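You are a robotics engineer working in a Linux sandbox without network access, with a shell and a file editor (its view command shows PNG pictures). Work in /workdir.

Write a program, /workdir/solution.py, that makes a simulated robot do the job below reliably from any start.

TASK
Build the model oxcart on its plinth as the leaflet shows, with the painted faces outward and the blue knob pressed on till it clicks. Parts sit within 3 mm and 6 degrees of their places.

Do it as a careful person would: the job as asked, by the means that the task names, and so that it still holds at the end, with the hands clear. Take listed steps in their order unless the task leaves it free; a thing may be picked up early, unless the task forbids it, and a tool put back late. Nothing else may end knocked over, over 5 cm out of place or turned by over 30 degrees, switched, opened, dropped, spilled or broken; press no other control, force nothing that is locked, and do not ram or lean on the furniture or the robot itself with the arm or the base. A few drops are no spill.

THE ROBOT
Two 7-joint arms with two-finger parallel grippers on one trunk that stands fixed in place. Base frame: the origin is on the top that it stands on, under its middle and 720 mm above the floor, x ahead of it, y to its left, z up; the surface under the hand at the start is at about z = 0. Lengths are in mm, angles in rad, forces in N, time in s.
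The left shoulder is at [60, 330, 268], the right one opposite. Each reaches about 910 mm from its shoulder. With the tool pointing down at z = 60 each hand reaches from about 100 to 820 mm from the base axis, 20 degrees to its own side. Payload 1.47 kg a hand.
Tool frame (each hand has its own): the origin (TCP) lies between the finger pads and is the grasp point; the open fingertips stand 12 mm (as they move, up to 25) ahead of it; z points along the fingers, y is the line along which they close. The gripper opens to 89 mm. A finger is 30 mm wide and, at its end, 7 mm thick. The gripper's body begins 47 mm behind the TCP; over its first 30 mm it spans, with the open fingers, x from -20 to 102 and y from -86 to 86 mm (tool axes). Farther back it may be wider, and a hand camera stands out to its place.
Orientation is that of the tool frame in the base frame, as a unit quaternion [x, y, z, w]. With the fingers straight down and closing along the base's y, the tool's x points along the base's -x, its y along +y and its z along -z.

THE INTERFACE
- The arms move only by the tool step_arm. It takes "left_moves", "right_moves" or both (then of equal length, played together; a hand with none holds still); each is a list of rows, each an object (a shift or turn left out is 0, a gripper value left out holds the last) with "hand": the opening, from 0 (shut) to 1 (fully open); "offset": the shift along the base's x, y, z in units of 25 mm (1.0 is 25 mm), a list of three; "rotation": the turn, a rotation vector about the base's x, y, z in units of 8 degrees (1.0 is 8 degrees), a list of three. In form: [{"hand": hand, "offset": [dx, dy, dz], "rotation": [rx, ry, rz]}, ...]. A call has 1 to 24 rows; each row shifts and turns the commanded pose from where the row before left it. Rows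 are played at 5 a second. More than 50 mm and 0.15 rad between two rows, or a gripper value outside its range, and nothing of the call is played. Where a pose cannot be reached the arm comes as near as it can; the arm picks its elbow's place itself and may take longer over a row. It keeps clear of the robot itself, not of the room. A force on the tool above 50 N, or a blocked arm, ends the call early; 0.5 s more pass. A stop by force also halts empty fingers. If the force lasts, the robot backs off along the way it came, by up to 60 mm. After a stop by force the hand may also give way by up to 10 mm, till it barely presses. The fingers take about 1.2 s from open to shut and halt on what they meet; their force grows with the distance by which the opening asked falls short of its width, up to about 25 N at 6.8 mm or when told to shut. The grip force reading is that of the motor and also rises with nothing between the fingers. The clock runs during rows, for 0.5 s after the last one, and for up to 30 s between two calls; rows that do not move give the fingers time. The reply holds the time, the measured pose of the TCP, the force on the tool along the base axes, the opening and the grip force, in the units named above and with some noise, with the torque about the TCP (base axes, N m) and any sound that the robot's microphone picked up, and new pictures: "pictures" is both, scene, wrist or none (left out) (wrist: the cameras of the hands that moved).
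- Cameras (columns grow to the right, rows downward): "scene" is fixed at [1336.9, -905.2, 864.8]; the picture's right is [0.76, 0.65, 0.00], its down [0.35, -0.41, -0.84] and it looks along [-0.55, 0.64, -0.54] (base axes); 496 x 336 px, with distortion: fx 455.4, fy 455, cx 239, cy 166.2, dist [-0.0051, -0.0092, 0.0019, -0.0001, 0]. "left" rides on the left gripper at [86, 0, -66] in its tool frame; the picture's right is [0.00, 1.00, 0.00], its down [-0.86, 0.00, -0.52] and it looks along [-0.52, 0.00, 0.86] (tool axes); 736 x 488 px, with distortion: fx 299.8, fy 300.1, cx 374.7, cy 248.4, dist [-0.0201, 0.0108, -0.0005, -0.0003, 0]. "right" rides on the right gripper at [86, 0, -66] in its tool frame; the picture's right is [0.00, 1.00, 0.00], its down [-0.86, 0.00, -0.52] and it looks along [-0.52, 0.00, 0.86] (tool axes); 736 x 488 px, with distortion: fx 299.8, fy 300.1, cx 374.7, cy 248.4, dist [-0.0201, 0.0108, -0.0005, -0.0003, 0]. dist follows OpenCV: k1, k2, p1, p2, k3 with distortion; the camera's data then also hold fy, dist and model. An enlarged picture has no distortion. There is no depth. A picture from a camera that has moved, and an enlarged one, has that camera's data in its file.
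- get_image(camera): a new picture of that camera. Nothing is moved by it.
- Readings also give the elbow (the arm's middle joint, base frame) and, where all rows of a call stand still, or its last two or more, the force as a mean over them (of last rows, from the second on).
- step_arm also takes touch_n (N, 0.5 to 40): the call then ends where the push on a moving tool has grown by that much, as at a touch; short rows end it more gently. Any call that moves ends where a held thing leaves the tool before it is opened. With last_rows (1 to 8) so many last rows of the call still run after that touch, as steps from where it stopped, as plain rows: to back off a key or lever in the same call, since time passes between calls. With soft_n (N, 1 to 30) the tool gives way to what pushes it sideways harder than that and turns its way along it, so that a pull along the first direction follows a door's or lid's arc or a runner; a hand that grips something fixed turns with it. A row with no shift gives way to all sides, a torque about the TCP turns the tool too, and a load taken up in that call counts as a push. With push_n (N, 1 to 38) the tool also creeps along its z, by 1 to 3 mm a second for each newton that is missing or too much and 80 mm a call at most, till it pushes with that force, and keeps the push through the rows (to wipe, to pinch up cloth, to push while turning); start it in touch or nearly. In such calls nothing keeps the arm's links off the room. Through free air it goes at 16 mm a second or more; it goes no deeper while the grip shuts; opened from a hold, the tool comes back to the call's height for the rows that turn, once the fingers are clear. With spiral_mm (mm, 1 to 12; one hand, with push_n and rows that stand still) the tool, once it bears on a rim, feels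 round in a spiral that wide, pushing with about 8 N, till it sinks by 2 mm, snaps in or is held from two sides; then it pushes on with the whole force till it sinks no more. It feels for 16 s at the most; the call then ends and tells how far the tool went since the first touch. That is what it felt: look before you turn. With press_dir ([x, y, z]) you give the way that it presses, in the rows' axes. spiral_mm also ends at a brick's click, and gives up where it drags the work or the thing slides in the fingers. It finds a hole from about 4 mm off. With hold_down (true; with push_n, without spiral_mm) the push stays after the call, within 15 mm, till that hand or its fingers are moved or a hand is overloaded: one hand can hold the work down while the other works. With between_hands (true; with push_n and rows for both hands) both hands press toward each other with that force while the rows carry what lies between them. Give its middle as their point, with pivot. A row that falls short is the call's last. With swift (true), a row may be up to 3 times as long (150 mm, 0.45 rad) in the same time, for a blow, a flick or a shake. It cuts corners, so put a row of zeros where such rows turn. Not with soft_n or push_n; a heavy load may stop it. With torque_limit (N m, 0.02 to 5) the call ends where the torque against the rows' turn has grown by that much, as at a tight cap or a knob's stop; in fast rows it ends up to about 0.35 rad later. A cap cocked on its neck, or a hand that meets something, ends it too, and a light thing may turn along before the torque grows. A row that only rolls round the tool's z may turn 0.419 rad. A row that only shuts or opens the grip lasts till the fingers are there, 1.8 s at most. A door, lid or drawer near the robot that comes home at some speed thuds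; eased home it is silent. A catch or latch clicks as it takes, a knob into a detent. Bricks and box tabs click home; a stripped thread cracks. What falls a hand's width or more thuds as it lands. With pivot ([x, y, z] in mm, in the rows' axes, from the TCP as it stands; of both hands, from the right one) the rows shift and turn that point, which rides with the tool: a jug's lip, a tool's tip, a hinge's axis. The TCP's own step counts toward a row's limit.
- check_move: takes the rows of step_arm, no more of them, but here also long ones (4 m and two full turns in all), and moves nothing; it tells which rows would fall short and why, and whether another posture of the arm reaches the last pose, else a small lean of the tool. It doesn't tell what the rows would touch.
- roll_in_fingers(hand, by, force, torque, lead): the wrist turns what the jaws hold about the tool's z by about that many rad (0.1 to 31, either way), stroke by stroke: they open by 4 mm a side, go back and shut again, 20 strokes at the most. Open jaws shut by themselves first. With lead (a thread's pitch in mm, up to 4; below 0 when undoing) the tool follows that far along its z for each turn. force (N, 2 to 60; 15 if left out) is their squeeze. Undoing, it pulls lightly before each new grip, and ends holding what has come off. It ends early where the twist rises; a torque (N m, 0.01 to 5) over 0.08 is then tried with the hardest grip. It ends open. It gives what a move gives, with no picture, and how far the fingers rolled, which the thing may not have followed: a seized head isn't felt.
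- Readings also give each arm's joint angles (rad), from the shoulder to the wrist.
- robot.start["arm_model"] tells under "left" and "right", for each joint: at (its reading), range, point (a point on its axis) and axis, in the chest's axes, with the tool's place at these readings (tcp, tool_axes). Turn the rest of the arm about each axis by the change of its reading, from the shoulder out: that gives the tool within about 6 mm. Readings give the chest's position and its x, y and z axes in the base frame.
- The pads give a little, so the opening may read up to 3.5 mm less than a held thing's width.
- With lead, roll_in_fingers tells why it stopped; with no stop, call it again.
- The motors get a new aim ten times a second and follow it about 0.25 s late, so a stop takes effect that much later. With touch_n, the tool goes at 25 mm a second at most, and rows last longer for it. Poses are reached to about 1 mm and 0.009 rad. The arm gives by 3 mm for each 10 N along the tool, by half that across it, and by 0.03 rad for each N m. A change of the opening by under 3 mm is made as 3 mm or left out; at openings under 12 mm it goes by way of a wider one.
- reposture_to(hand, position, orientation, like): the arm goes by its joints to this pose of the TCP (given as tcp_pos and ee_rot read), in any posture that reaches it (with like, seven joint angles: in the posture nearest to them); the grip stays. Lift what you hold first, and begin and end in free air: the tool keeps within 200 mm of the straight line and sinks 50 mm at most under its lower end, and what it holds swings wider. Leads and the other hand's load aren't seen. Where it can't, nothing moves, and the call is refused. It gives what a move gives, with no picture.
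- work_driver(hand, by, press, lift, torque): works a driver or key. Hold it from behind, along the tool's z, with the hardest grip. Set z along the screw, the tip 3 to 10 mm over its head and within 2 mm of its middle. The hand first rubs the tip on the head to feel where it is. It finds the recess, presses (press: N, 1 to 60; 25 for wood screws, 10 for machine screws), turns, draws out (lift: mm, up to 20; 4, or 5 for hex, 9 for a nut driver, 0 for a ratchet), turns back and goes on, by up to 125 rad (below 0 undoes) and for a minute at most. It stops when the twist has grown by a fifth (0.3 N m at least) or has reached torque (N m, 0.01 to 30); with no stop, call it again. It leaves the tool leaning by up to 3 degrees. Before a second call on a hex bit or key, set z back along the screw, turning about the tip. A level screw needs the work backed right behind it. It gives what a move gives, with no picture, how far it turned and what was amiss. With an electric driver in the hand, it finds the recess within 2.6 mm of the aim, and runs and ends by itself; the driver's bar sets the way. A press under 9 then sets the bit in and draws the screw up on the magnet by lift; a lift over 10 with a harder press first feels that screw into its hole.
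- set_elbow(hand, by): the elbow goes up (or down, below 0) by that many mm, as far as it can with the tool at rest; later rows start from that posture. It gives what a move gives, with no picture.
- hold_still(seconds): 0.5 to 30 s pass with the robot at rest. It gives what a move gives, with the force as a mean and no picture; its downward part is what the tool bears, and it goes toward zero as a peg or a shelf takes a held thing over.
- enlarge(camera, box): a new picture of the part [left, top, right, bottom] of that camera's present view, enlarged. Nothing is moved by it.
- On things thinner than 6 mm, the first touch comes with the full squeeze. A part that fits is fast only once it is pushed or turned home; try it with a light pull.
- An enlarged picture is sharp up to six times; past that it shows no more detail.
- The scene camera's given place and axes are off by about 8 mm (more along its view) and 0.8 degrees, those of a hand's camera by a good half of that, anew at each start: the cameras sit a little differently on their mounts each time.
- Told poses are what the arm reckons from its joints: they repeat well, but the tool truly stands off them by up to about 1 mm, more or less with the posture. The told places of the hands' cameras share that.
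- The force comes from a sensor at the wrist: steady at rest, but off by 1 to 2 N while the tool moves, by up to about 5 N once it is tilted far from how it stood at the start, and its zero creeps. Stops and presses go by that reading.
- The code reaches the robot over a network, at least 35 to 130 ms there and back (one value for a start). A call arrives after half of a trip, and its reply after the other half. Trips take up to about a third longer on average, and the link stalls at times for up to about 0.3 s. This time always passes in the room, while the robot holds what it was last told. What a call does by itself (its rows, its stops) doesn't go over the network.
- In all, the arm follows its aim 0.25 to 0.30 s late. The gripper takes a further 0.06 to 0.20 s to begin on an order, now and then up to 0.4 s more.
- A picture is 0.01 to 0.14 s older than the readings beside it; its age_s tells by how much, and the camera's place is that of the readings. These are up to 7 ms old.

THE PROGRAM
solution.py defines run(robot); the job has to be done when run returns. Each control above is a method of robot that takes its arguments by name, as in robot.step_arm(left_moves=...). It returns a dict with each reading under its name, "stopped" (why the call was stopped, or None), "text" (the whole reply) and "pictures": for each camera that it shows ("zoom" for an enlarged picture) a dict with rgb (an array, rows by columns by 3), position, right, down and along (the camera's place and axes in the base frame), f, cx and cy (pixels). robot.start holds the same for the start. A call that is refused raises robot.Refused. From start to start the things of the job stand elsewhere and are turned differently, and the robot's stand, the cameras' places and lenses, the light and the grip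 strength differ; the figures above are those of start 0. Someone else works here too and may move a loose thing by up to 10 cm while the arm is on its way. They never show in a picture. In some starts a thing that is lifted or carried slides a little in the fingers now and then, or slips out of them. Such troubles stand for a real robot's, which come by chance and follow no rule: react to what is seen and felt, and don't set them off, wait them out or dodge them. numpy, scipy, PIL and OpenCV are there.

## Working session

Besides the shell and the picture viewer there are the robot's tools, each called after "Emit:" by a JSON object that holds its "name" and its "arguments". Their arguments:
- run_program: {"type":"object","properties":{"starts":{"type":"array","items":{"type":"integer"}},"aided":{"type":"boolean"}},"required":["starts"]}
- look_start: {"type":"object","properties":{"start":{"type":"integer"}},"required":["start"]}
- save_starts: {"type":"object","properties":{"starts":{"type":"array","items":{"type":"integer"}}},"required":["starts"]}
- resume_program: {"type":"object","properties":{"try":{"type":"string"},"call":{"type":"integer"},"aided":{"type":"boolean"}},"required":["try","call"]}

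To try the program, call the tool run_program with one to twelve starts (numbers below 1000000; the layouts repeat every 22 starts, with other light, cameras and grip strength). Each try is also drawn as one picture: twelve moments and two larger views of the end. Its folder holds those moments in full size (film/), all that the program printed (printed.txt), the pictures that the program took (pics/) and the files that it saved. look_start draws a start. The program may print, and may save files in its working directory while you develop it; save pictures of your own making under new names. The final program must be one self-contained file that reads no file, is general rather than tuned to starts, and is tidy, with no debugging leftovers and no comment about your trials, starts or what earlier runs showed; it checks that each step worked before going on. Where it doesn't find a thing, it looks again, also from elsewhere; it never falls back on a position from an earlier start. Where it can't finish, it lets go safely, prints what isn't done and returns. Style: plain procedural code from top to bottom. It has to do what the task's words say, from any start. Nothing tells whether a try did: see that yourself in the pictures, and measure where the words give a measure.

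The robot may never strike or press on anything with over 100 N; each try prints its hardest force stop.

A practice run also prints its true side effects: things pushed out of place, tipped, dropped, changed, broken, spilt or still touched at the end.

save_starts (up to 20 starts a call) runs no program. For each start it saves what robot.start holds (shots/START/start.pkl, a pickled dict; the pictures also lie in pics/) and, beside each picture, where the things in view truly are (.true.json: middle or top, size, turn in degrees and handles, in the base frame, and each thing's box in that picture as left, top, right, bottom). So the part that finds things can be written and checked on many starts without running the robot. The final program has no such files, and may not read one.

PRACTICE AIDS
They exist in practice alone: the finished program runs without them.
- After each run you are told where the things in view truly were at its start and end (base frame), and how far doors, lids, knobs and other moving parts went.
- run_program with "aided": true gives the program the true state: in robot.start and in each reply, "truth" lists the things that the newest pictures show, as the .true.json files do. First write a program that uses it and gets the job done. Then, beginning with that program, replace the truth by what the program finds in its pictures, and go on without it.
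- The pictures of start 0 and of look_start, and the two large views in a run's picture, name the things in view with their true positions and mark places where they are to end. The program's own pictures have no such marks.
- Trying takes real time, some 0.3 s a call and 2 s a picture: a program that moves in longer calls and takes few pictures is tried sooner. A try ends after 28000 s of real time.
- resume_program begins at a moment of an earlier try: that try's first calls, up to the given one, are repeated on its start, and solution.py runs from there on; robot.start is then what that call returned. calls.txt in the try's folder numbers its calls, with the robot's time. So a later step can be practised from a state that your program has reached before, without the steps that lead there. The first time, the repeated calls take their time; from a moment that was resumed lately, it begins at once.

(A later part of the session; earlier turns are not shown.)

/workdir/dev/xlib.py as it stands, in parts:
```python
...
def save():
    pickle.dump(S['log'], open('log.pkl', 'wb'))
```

Emit:
{"name": "run_program", "arguments": {"starts": [0], "aided": true}}

```text
start 0: the program ran to its end; ended at 44 s after 55 calls; force stops 0; side effects: none; picture: runs/003_start0/film.png
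truly, at the start (base frame, mm): dark plinth middle [472.0, -18.0, 37.0], turned 88.0 degrees; red chassis middle [488.0, -289.0, 40.0], turned 92.0 degrees; painted wheel middle [513.0, -373.0, 63.0], turned -178.0 degrees; brass linchpin middle [664.0, -118.0, 21.0], turned -145.0 degrees; painted wheel middle [507.0, -202.0, 63.0], turned 2.0 degrees; brass linchpin middle [678.0, -12.0, 21.0], turned -22.0 degrees; cart floor middle [447.0, 161.0, 21.0], turned 90.0 degrees; painted cart side middle [450.0, 268.0, 50.0], turned -90.0 degrees; painted cart side middle [450.0, 313.0, 50.0], turned 90.0 degrees; painted end gate middle [414.0, 363.0, 37.0], turned -180.0 degrees; painted end gate middle [514.0, 364.0, 37.0], turned -180.0 degrees; little coffee sack middle [454.0, 473.0, 37.0], turned -59.0 degrees; little coffee sack middle [603.0, 411.0, 40.0], turned -154.0 degrees; yellow tie bar middle [561.0, 186.0, 14.0], turned 90.0 degrees; yellow tie bar middle [603.0, 186.0, 14.0], turned 90.0 degrees; green yoke middle [648.0, 186.0, 20.0], turned 90.0 degrees
truly, at the end (base frame, mm): dark plinth middle [472.0, -18.0, 37.0], turned 88.0 degrees; red chassis middle [488.0, -289.0, 40.0], turned 92.0 degrees; painted wheel middle [514.0, -373.0, 63.0], turned -178.0 degrees; brass linchpin middle [664.0, -118.0, 21.0], turned -145.0 degrees; painted wheel middle [512.0, -202.0, 63.0], turned -178.0 degrees; brass linchpin middle [678.0, -12.0, 21.0], turned -22.0 degrees; cart floor middle [447.0, 161.0, 21.0], turned 90.0 degrees; painted cart side middle [450.0, 268.0, 50.0], turned -90.0 degrees; painted cart side middle [450.0, 313.0, 50.0], turned 90.0 degrees; painted end gate middle [414.0, 363.0, 37.0], turned -180.0 degrees; painted end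 gate middle [514.0, 364.0, 37.0], turned -180.0 degrees; little coffee sack middle [454.0, 473.0, 37.0], turned -59.0 degrees; little coffee sack middle [603.0, 411.0, 40.0], turned -154.0 degrees; yellow tie bar middle [561.0, 186.0, 14.0], turned 90.0 degrees; yellow tie bar middle [603.0, 186.0, 14.0], turned 90.0 degrees; green yoke middle [648.0, 186.0, 20.0], turned 90.0 degrees
stops so far: 2
stopped in row 2 (right hand): the arm was blocked (upper arm on something outside); the commanded pose is now the measured one
right at [451.3  -8.2 221.1] err [ 163.78   43.01 -123.53] [-14.32  -8.26 -76.09] q [-0.6   1.    1.75  1.93 -1.02  1.44 -3.06]
STOP clock: 17.9
left_tcp_pos: [400.5, 400.1, 329.6]
left_ee_rot: [0.0, 1.0, 0.0, 0.0]
left_ft_force: [-0.4, -0.2, -0.1]
left_torque: [0.04, -0.06, 0.01]
left_width: 88.8
left_gripper_force: 0.2
left_joint angles: [1.138, -0.888, -0.853, 2.128, -0.628, 1.672, -2.702]
left_elbow: [10.1, 533.1, 480.0]
right_tcp_pos: [449.8, -19.4, 223.4]
right_ee_rot: [-0.617, 0.786, 0.01, 0.042]
right_ft_force: [-0.2, 0.1, 0.1]
right_torque: [0.0, -0.02, 0.0]
right_width: 88.8
right_gripper_force: 0.0
right_joint angles: [-0.602, 1.127, 1.826, 1.937, -1.108, 1.555, -3.065]
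right_elbow: [301.8, -435.1, 405.9]
right hand out of reach, approached as far as the arm can: row 2 (row 2: joint 7 at its end (1 is at the shoulder); short by 35.0 mm and 0.105 rad)
right joints allow a turn about the tool's z of: [6.283, 0.0]
the right upper arm leant on something, up to 47 N
chest position: [-0.2, -0.2, 268.2]
chest axes: [[1.0, 0.0, 0.0], [0.0, 1.0, 0.0], [0.0, 0.0, 1.0]]
hardest press of base, trunk or arm so far: 49 N
stops so far: 3
stopped in row 2 (right hand): the arm was blocked (upper arm on something outside); the commanded pose is now the measured one
right at [449.8 -19.4 223.4] err [-13.45 257.91 -31.32] [  4.86  -1.45 -43.71] q [-0.6   1.13  1.83  1.94 -1.11  1.55 -3.06]
right at [ 457.9 -309.5  254. ] err [-0.1   0.28  0.2 ] [-0.17 -0.02 -0.29] q [-0.79  2.05  2.63  2.16 -1.5   2.52 -3.06]
right at [ 540.  -289.1  243. ] err [ 1.39 -0.1  -0.91] [ 0.   -0.18  0.  ] q [-0.72  1.59  2.2   1.53 -1.36  2.37 -2.19]
right at [ 457.8 -268.8  254. ] err [-0.2  -0.58  0.2 ] [ 0.14 -0.16 -0.21] q [-0.95  1.58  2.24  2.13 -1.34  2.25 -0.9 ]
right at [ 400.5 -399.3  331.3] err [0.5 0.7 1.3] [0.   0.34 0.23] q [-1.07  1.7   2.6   1.99 -1.14  2.55 -2.07]
left at [538.4 249.9 234.1] err [-0.21 -0.1   0.19] [-0.08  0.17  0.24] q [ 2.29 -0.64 -1.83  1.63 -0.48  1.59 -2.6 ]
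left at [458.  229.3 244. ] err [-0.    0.08  0.2 ] [ 0.38  0.15 -0.1 ] q [ 1.34 -0.39 -0.9   2.23 -0.51  1.21 -1.42]
left at [458.5 271.4 244.2] err [0.5  0.62 0.4 ] [-0.21  0.19  0.  ] q [ 2.06 -1.79 -0.85  2.2  -1.32  2.1  -3.06]
left at [458.7 269.8 244.9] err [-23.3   -0.98   1.1 ] [ 0.26  0.31 56.55] q [ 2.34 -2.02 -0.62  2.17 -1.47  2.41 -3.06]
```

```bash
cd /workdir; grep -E "^(left|right) at|stopped|reach|leant|allow" runs/003_start0/printed.txt; head -20 runs/003_start0/printed.txt; ls runs/003_start0 runs/003_start0/pics | head -130 | tr '\n' ' '
```

```text
left at [400.5 400.  329.7] err [ 0.5  0.  -0.3] [0.   0.   0.11] q [ 1.14 -0.89 -0.85  2.13 -0.63  1.67 -2.7 ]
left joints allow a turn about the tool's z of: [1.047, -6.283]
right at [540.3 -18.  203.4] err [-0.04  0.   -0.52] [0.14 0.06 0.21] q [ 0.43  0.58  0.13  1.29  0.07  1.5  -2.61]
right at [482.7   0.5 215.9] err [0.2  0.31 0.22] [-0.14 -0.21 -0.41] q [-0.41  0.67  1.38  1.75 -0.69  1.32 -3.06]
right at [482.9 -35.4 215.9] err [0.4  0.79 0.22] [-0.11 -0.2   0.16] q [-0.35  0.3   1.06  1.87 -0.29  1.13 -1.28]
right at [460.  -18.2 216.5] err [-0.44 -0.2  -0.01] [0.1  0.24 0.12] q [-0.63  0.22  1.4   2.05 -0.41  0.96 -2.17]
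right hand out of reach, approached as far as the arm can: row 11 (row 11: joint 7 at its end (1 is at the shoulder); short by 1.0 mm and 0.122 rad)
right joints allow a turn about the tool's z of: [6.283, 0.0]
the right upper arm leant on something, up to 51 N
stopped in row 11 (right hand): the arm was blocked (upper arm on something outside); the commanded pose is now the measured one
right at [460.3  -7.7 216. ] err [-1.2  -7.89  0.32] [  4.73  -2.46 -49.12] q [-0.59  0.9   1.67  1.92 -0.95  1.36 -3.06]
right joints allow a turn about the tool's z of: [6.283, 0.0]
the right upper arm leant on something, up to 45 N
stopped in row 2 (right hand): the arm was blocked (upper arm on something outside); the commanded pose is now the measured one
right at [451.3  -8.2 221.1] err [ 163.78   43.01 -123.53] [-14.32  -8.26 -76.09] q [-0.6   1.    1.75  1.93 -1.02  1.44 -3.06]
right hand out of reach, approached as far as the arm can: row 2 (row 2: joint 7 at its end (1 is at the shoulder); short by 35.0 mm and 0.105 rad)
right joints allow a turn about the tool's z of: [6.283, 0.0]
the right upper arm leant on something, up to 47 N
stopped in row 2 (right hand): the arm was blocked (upper arm on something outside); the commanded pose is now the measured one
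right at [449.8 -19.4 223.4] err [-13.45 257.91 -31.32] [  4.86  -1.45 -43.71] q [-0.6   1.13  1.83  1.94 -1.11  1.55 -3.06]
right at [ 457.9 -309.5  254. ] err [-0.1   0.28  0.2 ] [-0.17 -0.02 -0.29] q [-0.79  2.05  2.63  2.16 -1.5   2.52 -3.06]
right at [ 540.  -289.1  243. ] err [ 1.39 -0.1  -0.91] [ 0.   -0.18  0.  ] q [-0.72  1.59  2.2   1.53 -1.36  2.37 -2.19]
right at [ 457.8 -268.8  254. ] err [-0.2  -0.58  0.2 ] [ 0.14 -0.16 -0.21] q [-0.95  1.58  2.24  2.13 -1.34  2.25 -0.9 ]
right at [ 400.5 -399.3  331.3] err [0.5 0.7 1.3] [0.   0.34 0.23] q [-1.07  1.7   2.6   1.99 -1.14  2.55 -2.07]
left at [538.4 249.9 234.1] err [-0.21 -0.1   0.19] [-0.08  0.17  0.24] q [ 2.29 -0.64 -1.83  1.63 -0.48  1.59 -2.6 ]
left at [458.  229.3 244. ] err [-0.    0.08  0.2 ] [ 0.38  0.15 -0.1 ] q [ 1.34 -0.39 -0.9   2.23 -0.51  1.21 -1.42]
left at [458.5 271.4 244.2] err [0.5  0.62 0.4 ] [-0.21  0.19  0.  ] q [ 2.06 -1.79 -0.85  2.2  -1.32  2.1  -3.06]
left at [458.7 269.8 244.9] err [-23.3   -0.98   1.1 ] [ 0.26  0.31 56.55] q [ 2.34 -2.02 -0.62  2.17 -1.47  2.41 -3.06]
left at [400.5 400.  329.7] err [ 0.5  0.  -0.3] [0.   0.   0.11] q [ 1.14 -0.89 -0.85  2.13 -0.63  1.67 -2.7 ]
clock: 1.7
left_tcp_pos: [400.5, 400.0, 329.7]
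left_ee_rot: [-0.001, 1.0, 0.0, 0.0]
left_ft_force: [-0.3, -0.2, -0.1]
left_torque: [0.03, -0.04, 0.01]
left_width: 88.8
left_gripper_force: 0.1
left_joint angles: [1.138, -0.888, -0.853, 2.126, -0.628, 1.672, -2.702]
left_elbow: [10.1, 533.1, 480.0]
right_tcp_pos: [460.8, -41.5, 342.2]
right_ee_rot: [0.0, 1.0, 0.0, 0.0]
right_ft_force: [0.0, 0.0, 0.0]
right_torque: [0.0, 0.0, 0.0]
right_width: 88.8
right_gripper_force: 0.0
right_joint angles: [0.497, 0.054, 0.131, 1.653, -0.007, 1.436, -2.513]
right_elbow: [116.2, -292.1, 557.9]
left joints allow a turn about the tool's z of: [1.047, -6.283]
chest position: [-0.2, -0.2, 268.2]
runs/003_start0: calls.txt film film.png log.pkl pics printed.txt solution.py  runs/003_start0/pics: 000_left.json 000_left.png 000_right.json 000_right.png 000_scene.json 000_scene.png 002_right.json 002_right.png 003_zoom.json 003_zoom.png 004_right.json 004_right.png 006_zoom.json 006_zoom.png 007_right.json 007_right.png 008_zoom.json 008_zoom.png 009_right.json 009_right.png 011_zoom.json 011_zoom.png 012_right.json 012_right.png 013_zoom.json 013_zoom.png 014_zoom.json 014_zoom.png 015_right.json 015_right.png 016_zoom.json 016_zoom.png 017_right.json 017_right.png 019_zoom.json 019_zoom.png 020_zoom.json 020_zoom.png 021_zoom.json 021_zoom.png 022_zoom.json 022_zoom.png 023_right.json 023_right.png 024_zoom.json 024_zoom.png 025_zoom.json 025_zoom.png 026_zoom.json 026_zoom.png 027_zoom.json 027_zoom.png 028_right.json 028_right.png 030_zoom.json 030_zoom.png 031_zoom.json 031_zoom.png 032_zoom.json 032_zoom.png 033_zoom.json 033_zoom.png 034_right.json 034_right.png 035_zoom.json 035_zoom.png 036_zoom.json 036_zoom.png 037_zoom.json 037_zoom.png 038_zoom.json 038_zoom.png 041_left.json 041_left.png 042_zoom.json 042_zoom.png 043_zoom.json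 043_zoom.png 044_zoom.json 044_zoom.png 045_zoom.json 045_zoom.png 046_left.json 046_left.png 048_zoom.json 048_zoom.png 049_zoom.json 049_zoom.png 050_zoom.json 050_zoom.png 051_zoom.json 051_zoom.png 052_left.json 052_left.png 053_zoom.json 053_zoom.png 054_zoom.json 054_zoom.png 055_zoom.json 055_zoom.png 056_zoom.json 056_zoom.png 058_left.json 058_left.png 059_zoom.json 059_zoom.png 060_zoom.json 060_zoom.png 061_zoom.json 061_zoom.png 062_zoom.json 062_zoom.png 
```

View /workdir/runs/003_start0/film.png

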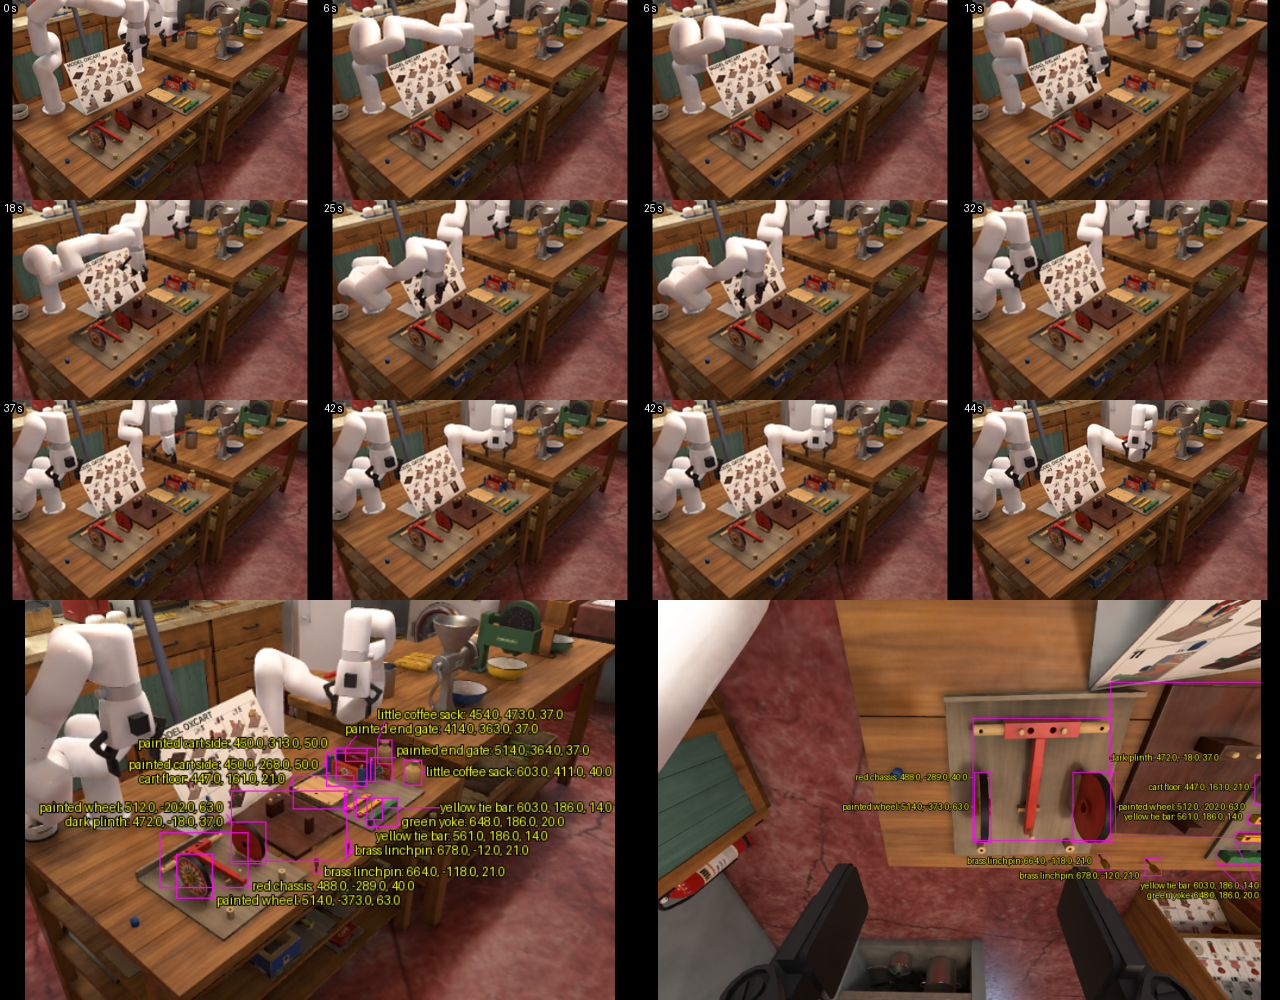

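```bash
cd /workdir/dev; cat > mont.py <<'EOF'
import sys
from PIL import Image, ImageDraw
def mont(files, cols=2, scale=1.0, out='/tmp/m.png'):
    ims=[Image.open(f).convert('RGB') if isinstance(f,str) else f for f in files]
    W=max(i.size[0] for i in ims); H=max(i.size[1] for i in ims)
    rows=(len(ims)+cols-1)//cols
    o=Image.new('RGB',(W*cols,H*rows))
    for i,im in enumerate(ims):
        o.paste(im,((i%cols)*W,(i//cols)*H))
        if isinstance(files[i],str): ImageDraw.Draw(o).text(((i%cols)*W+3,(i//cols)*H+3),files[i].split('/')[-1],fill=(255,255,0))
    if scale!=1: o=o.resize((int(o.size[0]*scale),int(o.size[1]*scale)),Image.LANCZOS)
    o.save(out)
if __name__=='__main__':
    import glob
    run=sys.argv[1]; cols=int(sys.argv[2]); scale=float(sys.argv[3])
    fs=[]
    for n in sys.argv[4:]: fs+=sorted(glob.glob(f'/workdir/runs/{run}*/pics/{int(n):03d}_*.png'))
    mont(fs,cols,scale)
EOF
python3 mont.py 003 2 1 2 3 6 8 11 14
```

```text
(no output)
```

View /tmp/m.png

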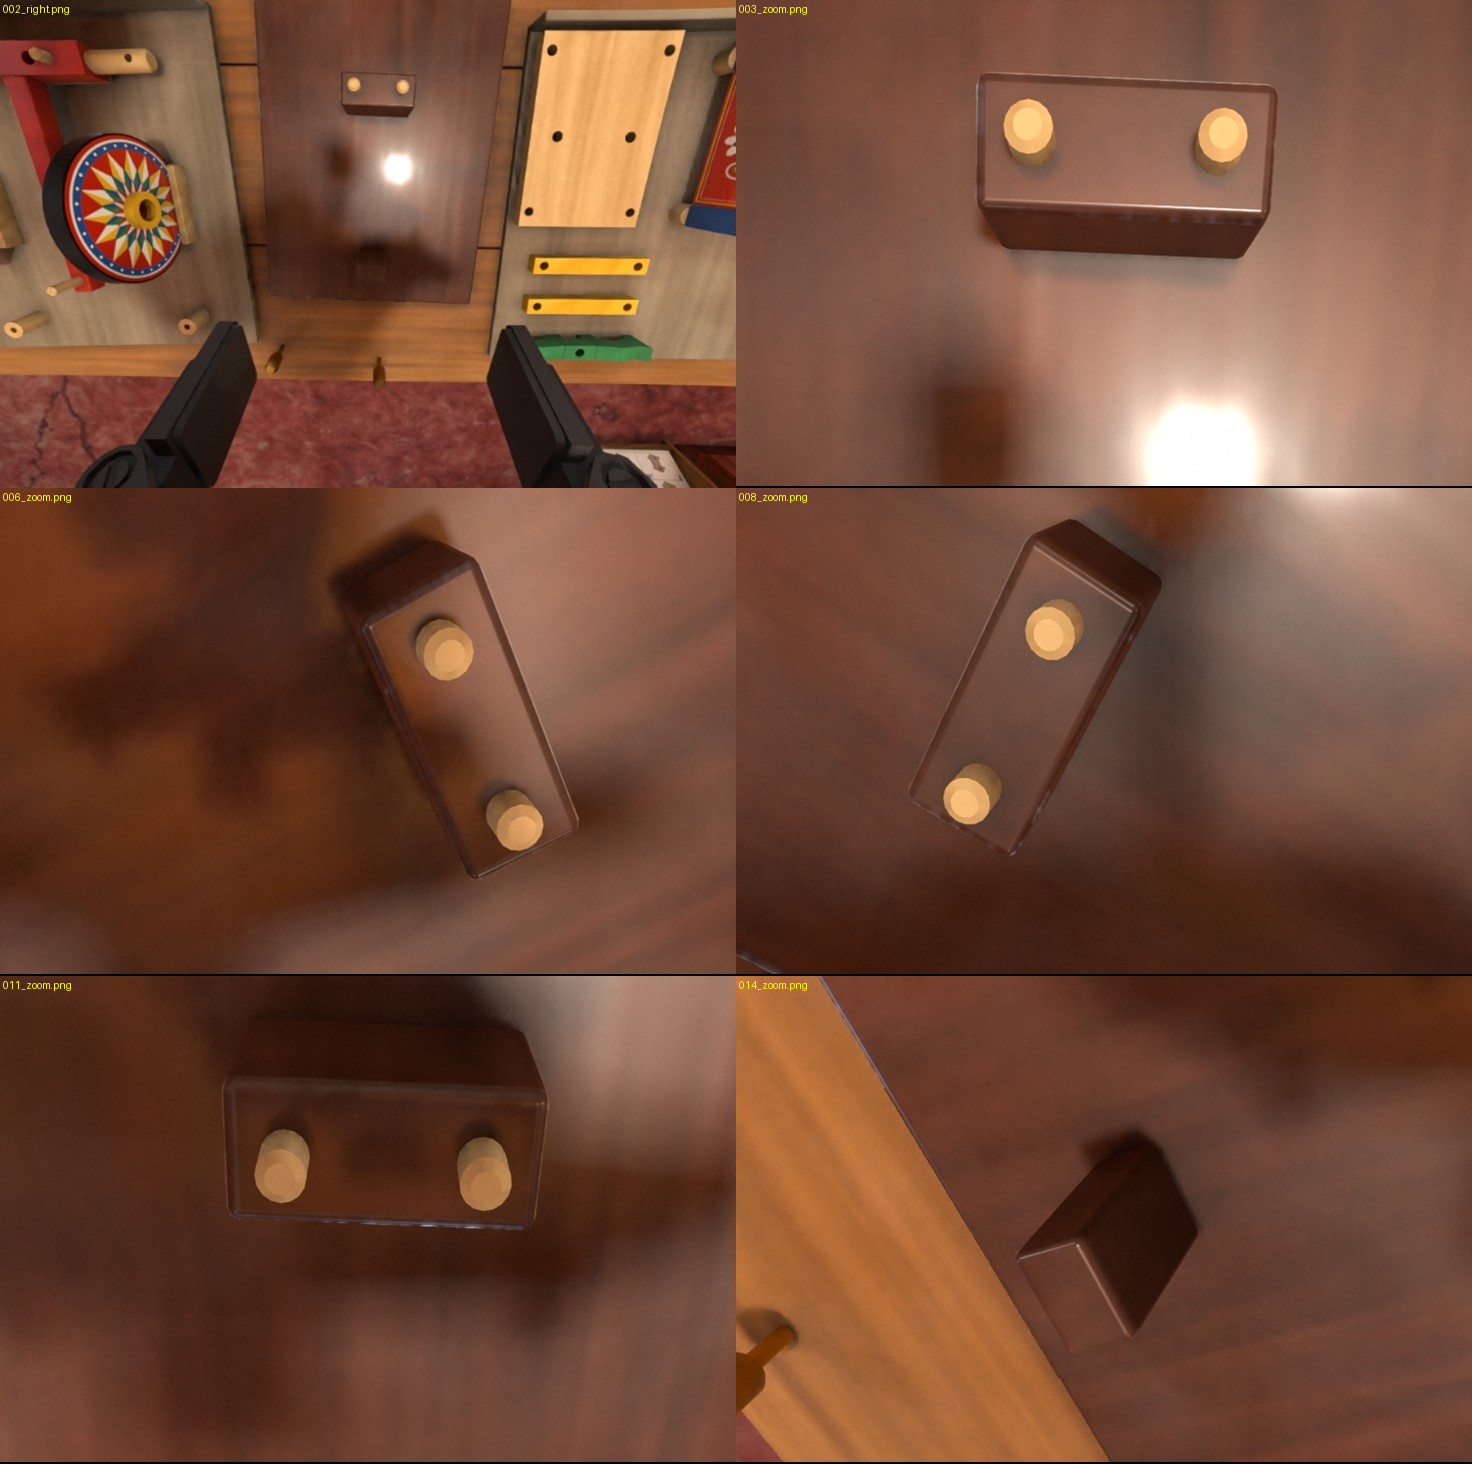

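```bash
cd /workdir/dev; python3 mont.py 003 2 1 23 24 25 26 27 28; cp /tmp/m.png /tmp/m1.png; python3 mont.py 003 2 1 30 31 32 33 35 38; cp /tmp/m.png /tmp/m2.png
```

```text
(no output)
```

View /tmp/m1.png

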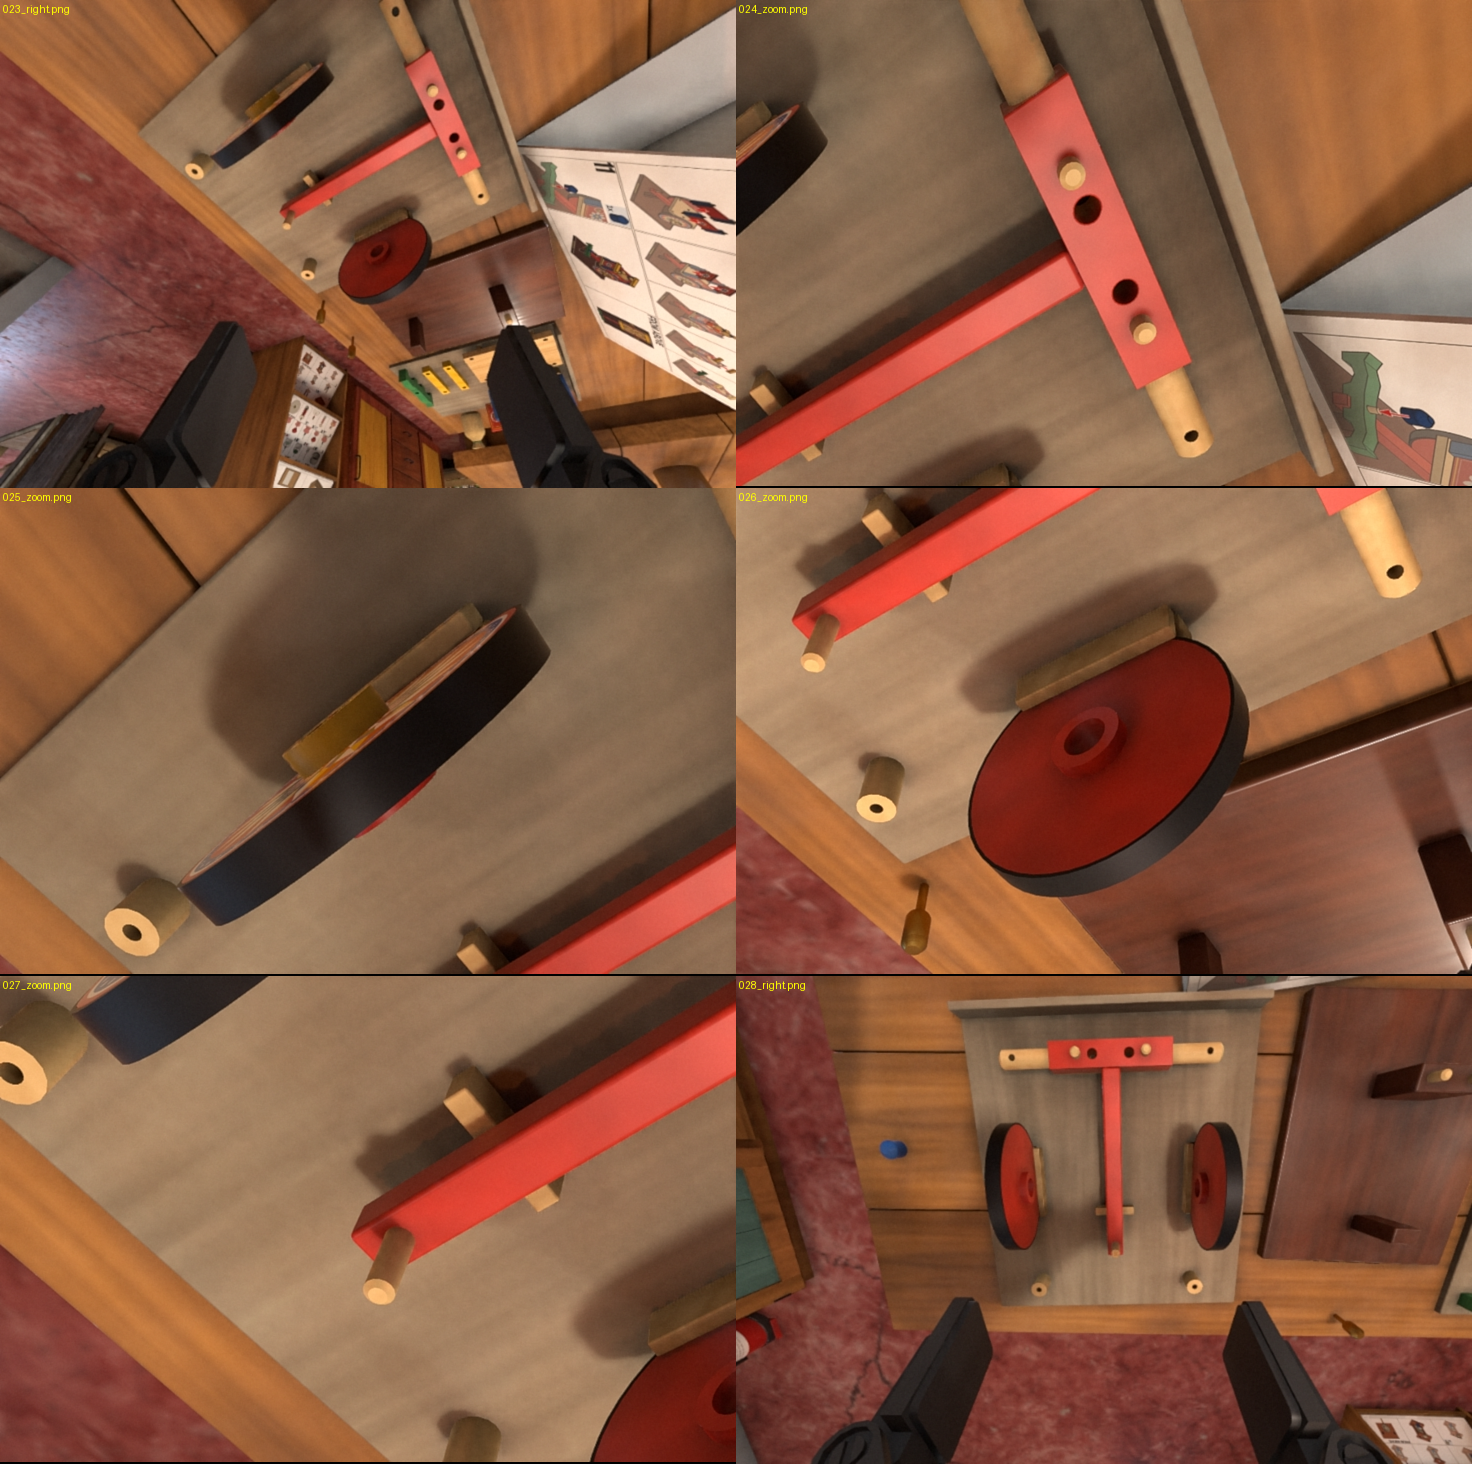

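View /tmp/m2.png

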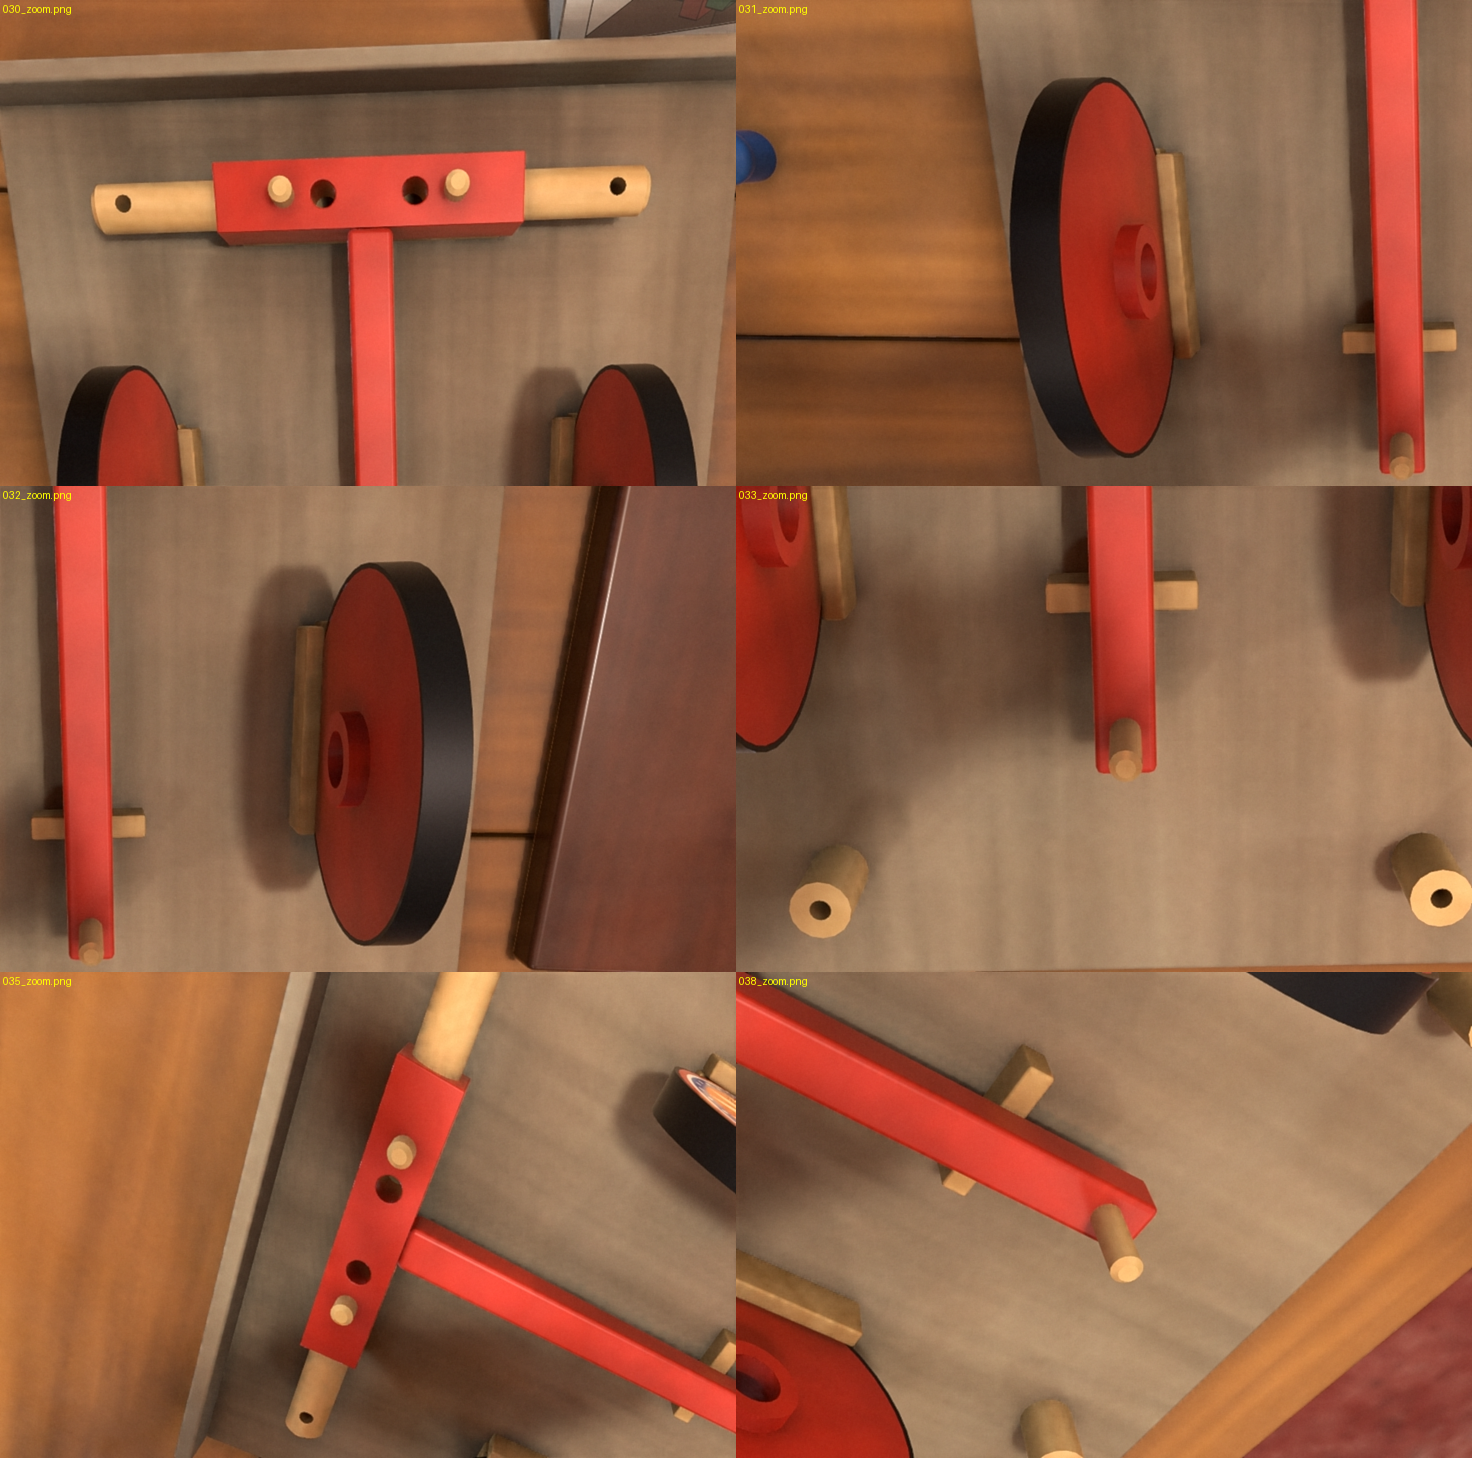

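```bash
cd /workdir/dev; python3 mont.py 003 2 1 41 42 43 44 45 46; cp /tmp/m.png /tmp/m1.png; python3 mont.py 003 2 1 48 49 50 51 54 55; cp /tmp/m.png /tmp/m2.png
```

```text
(no output)
```

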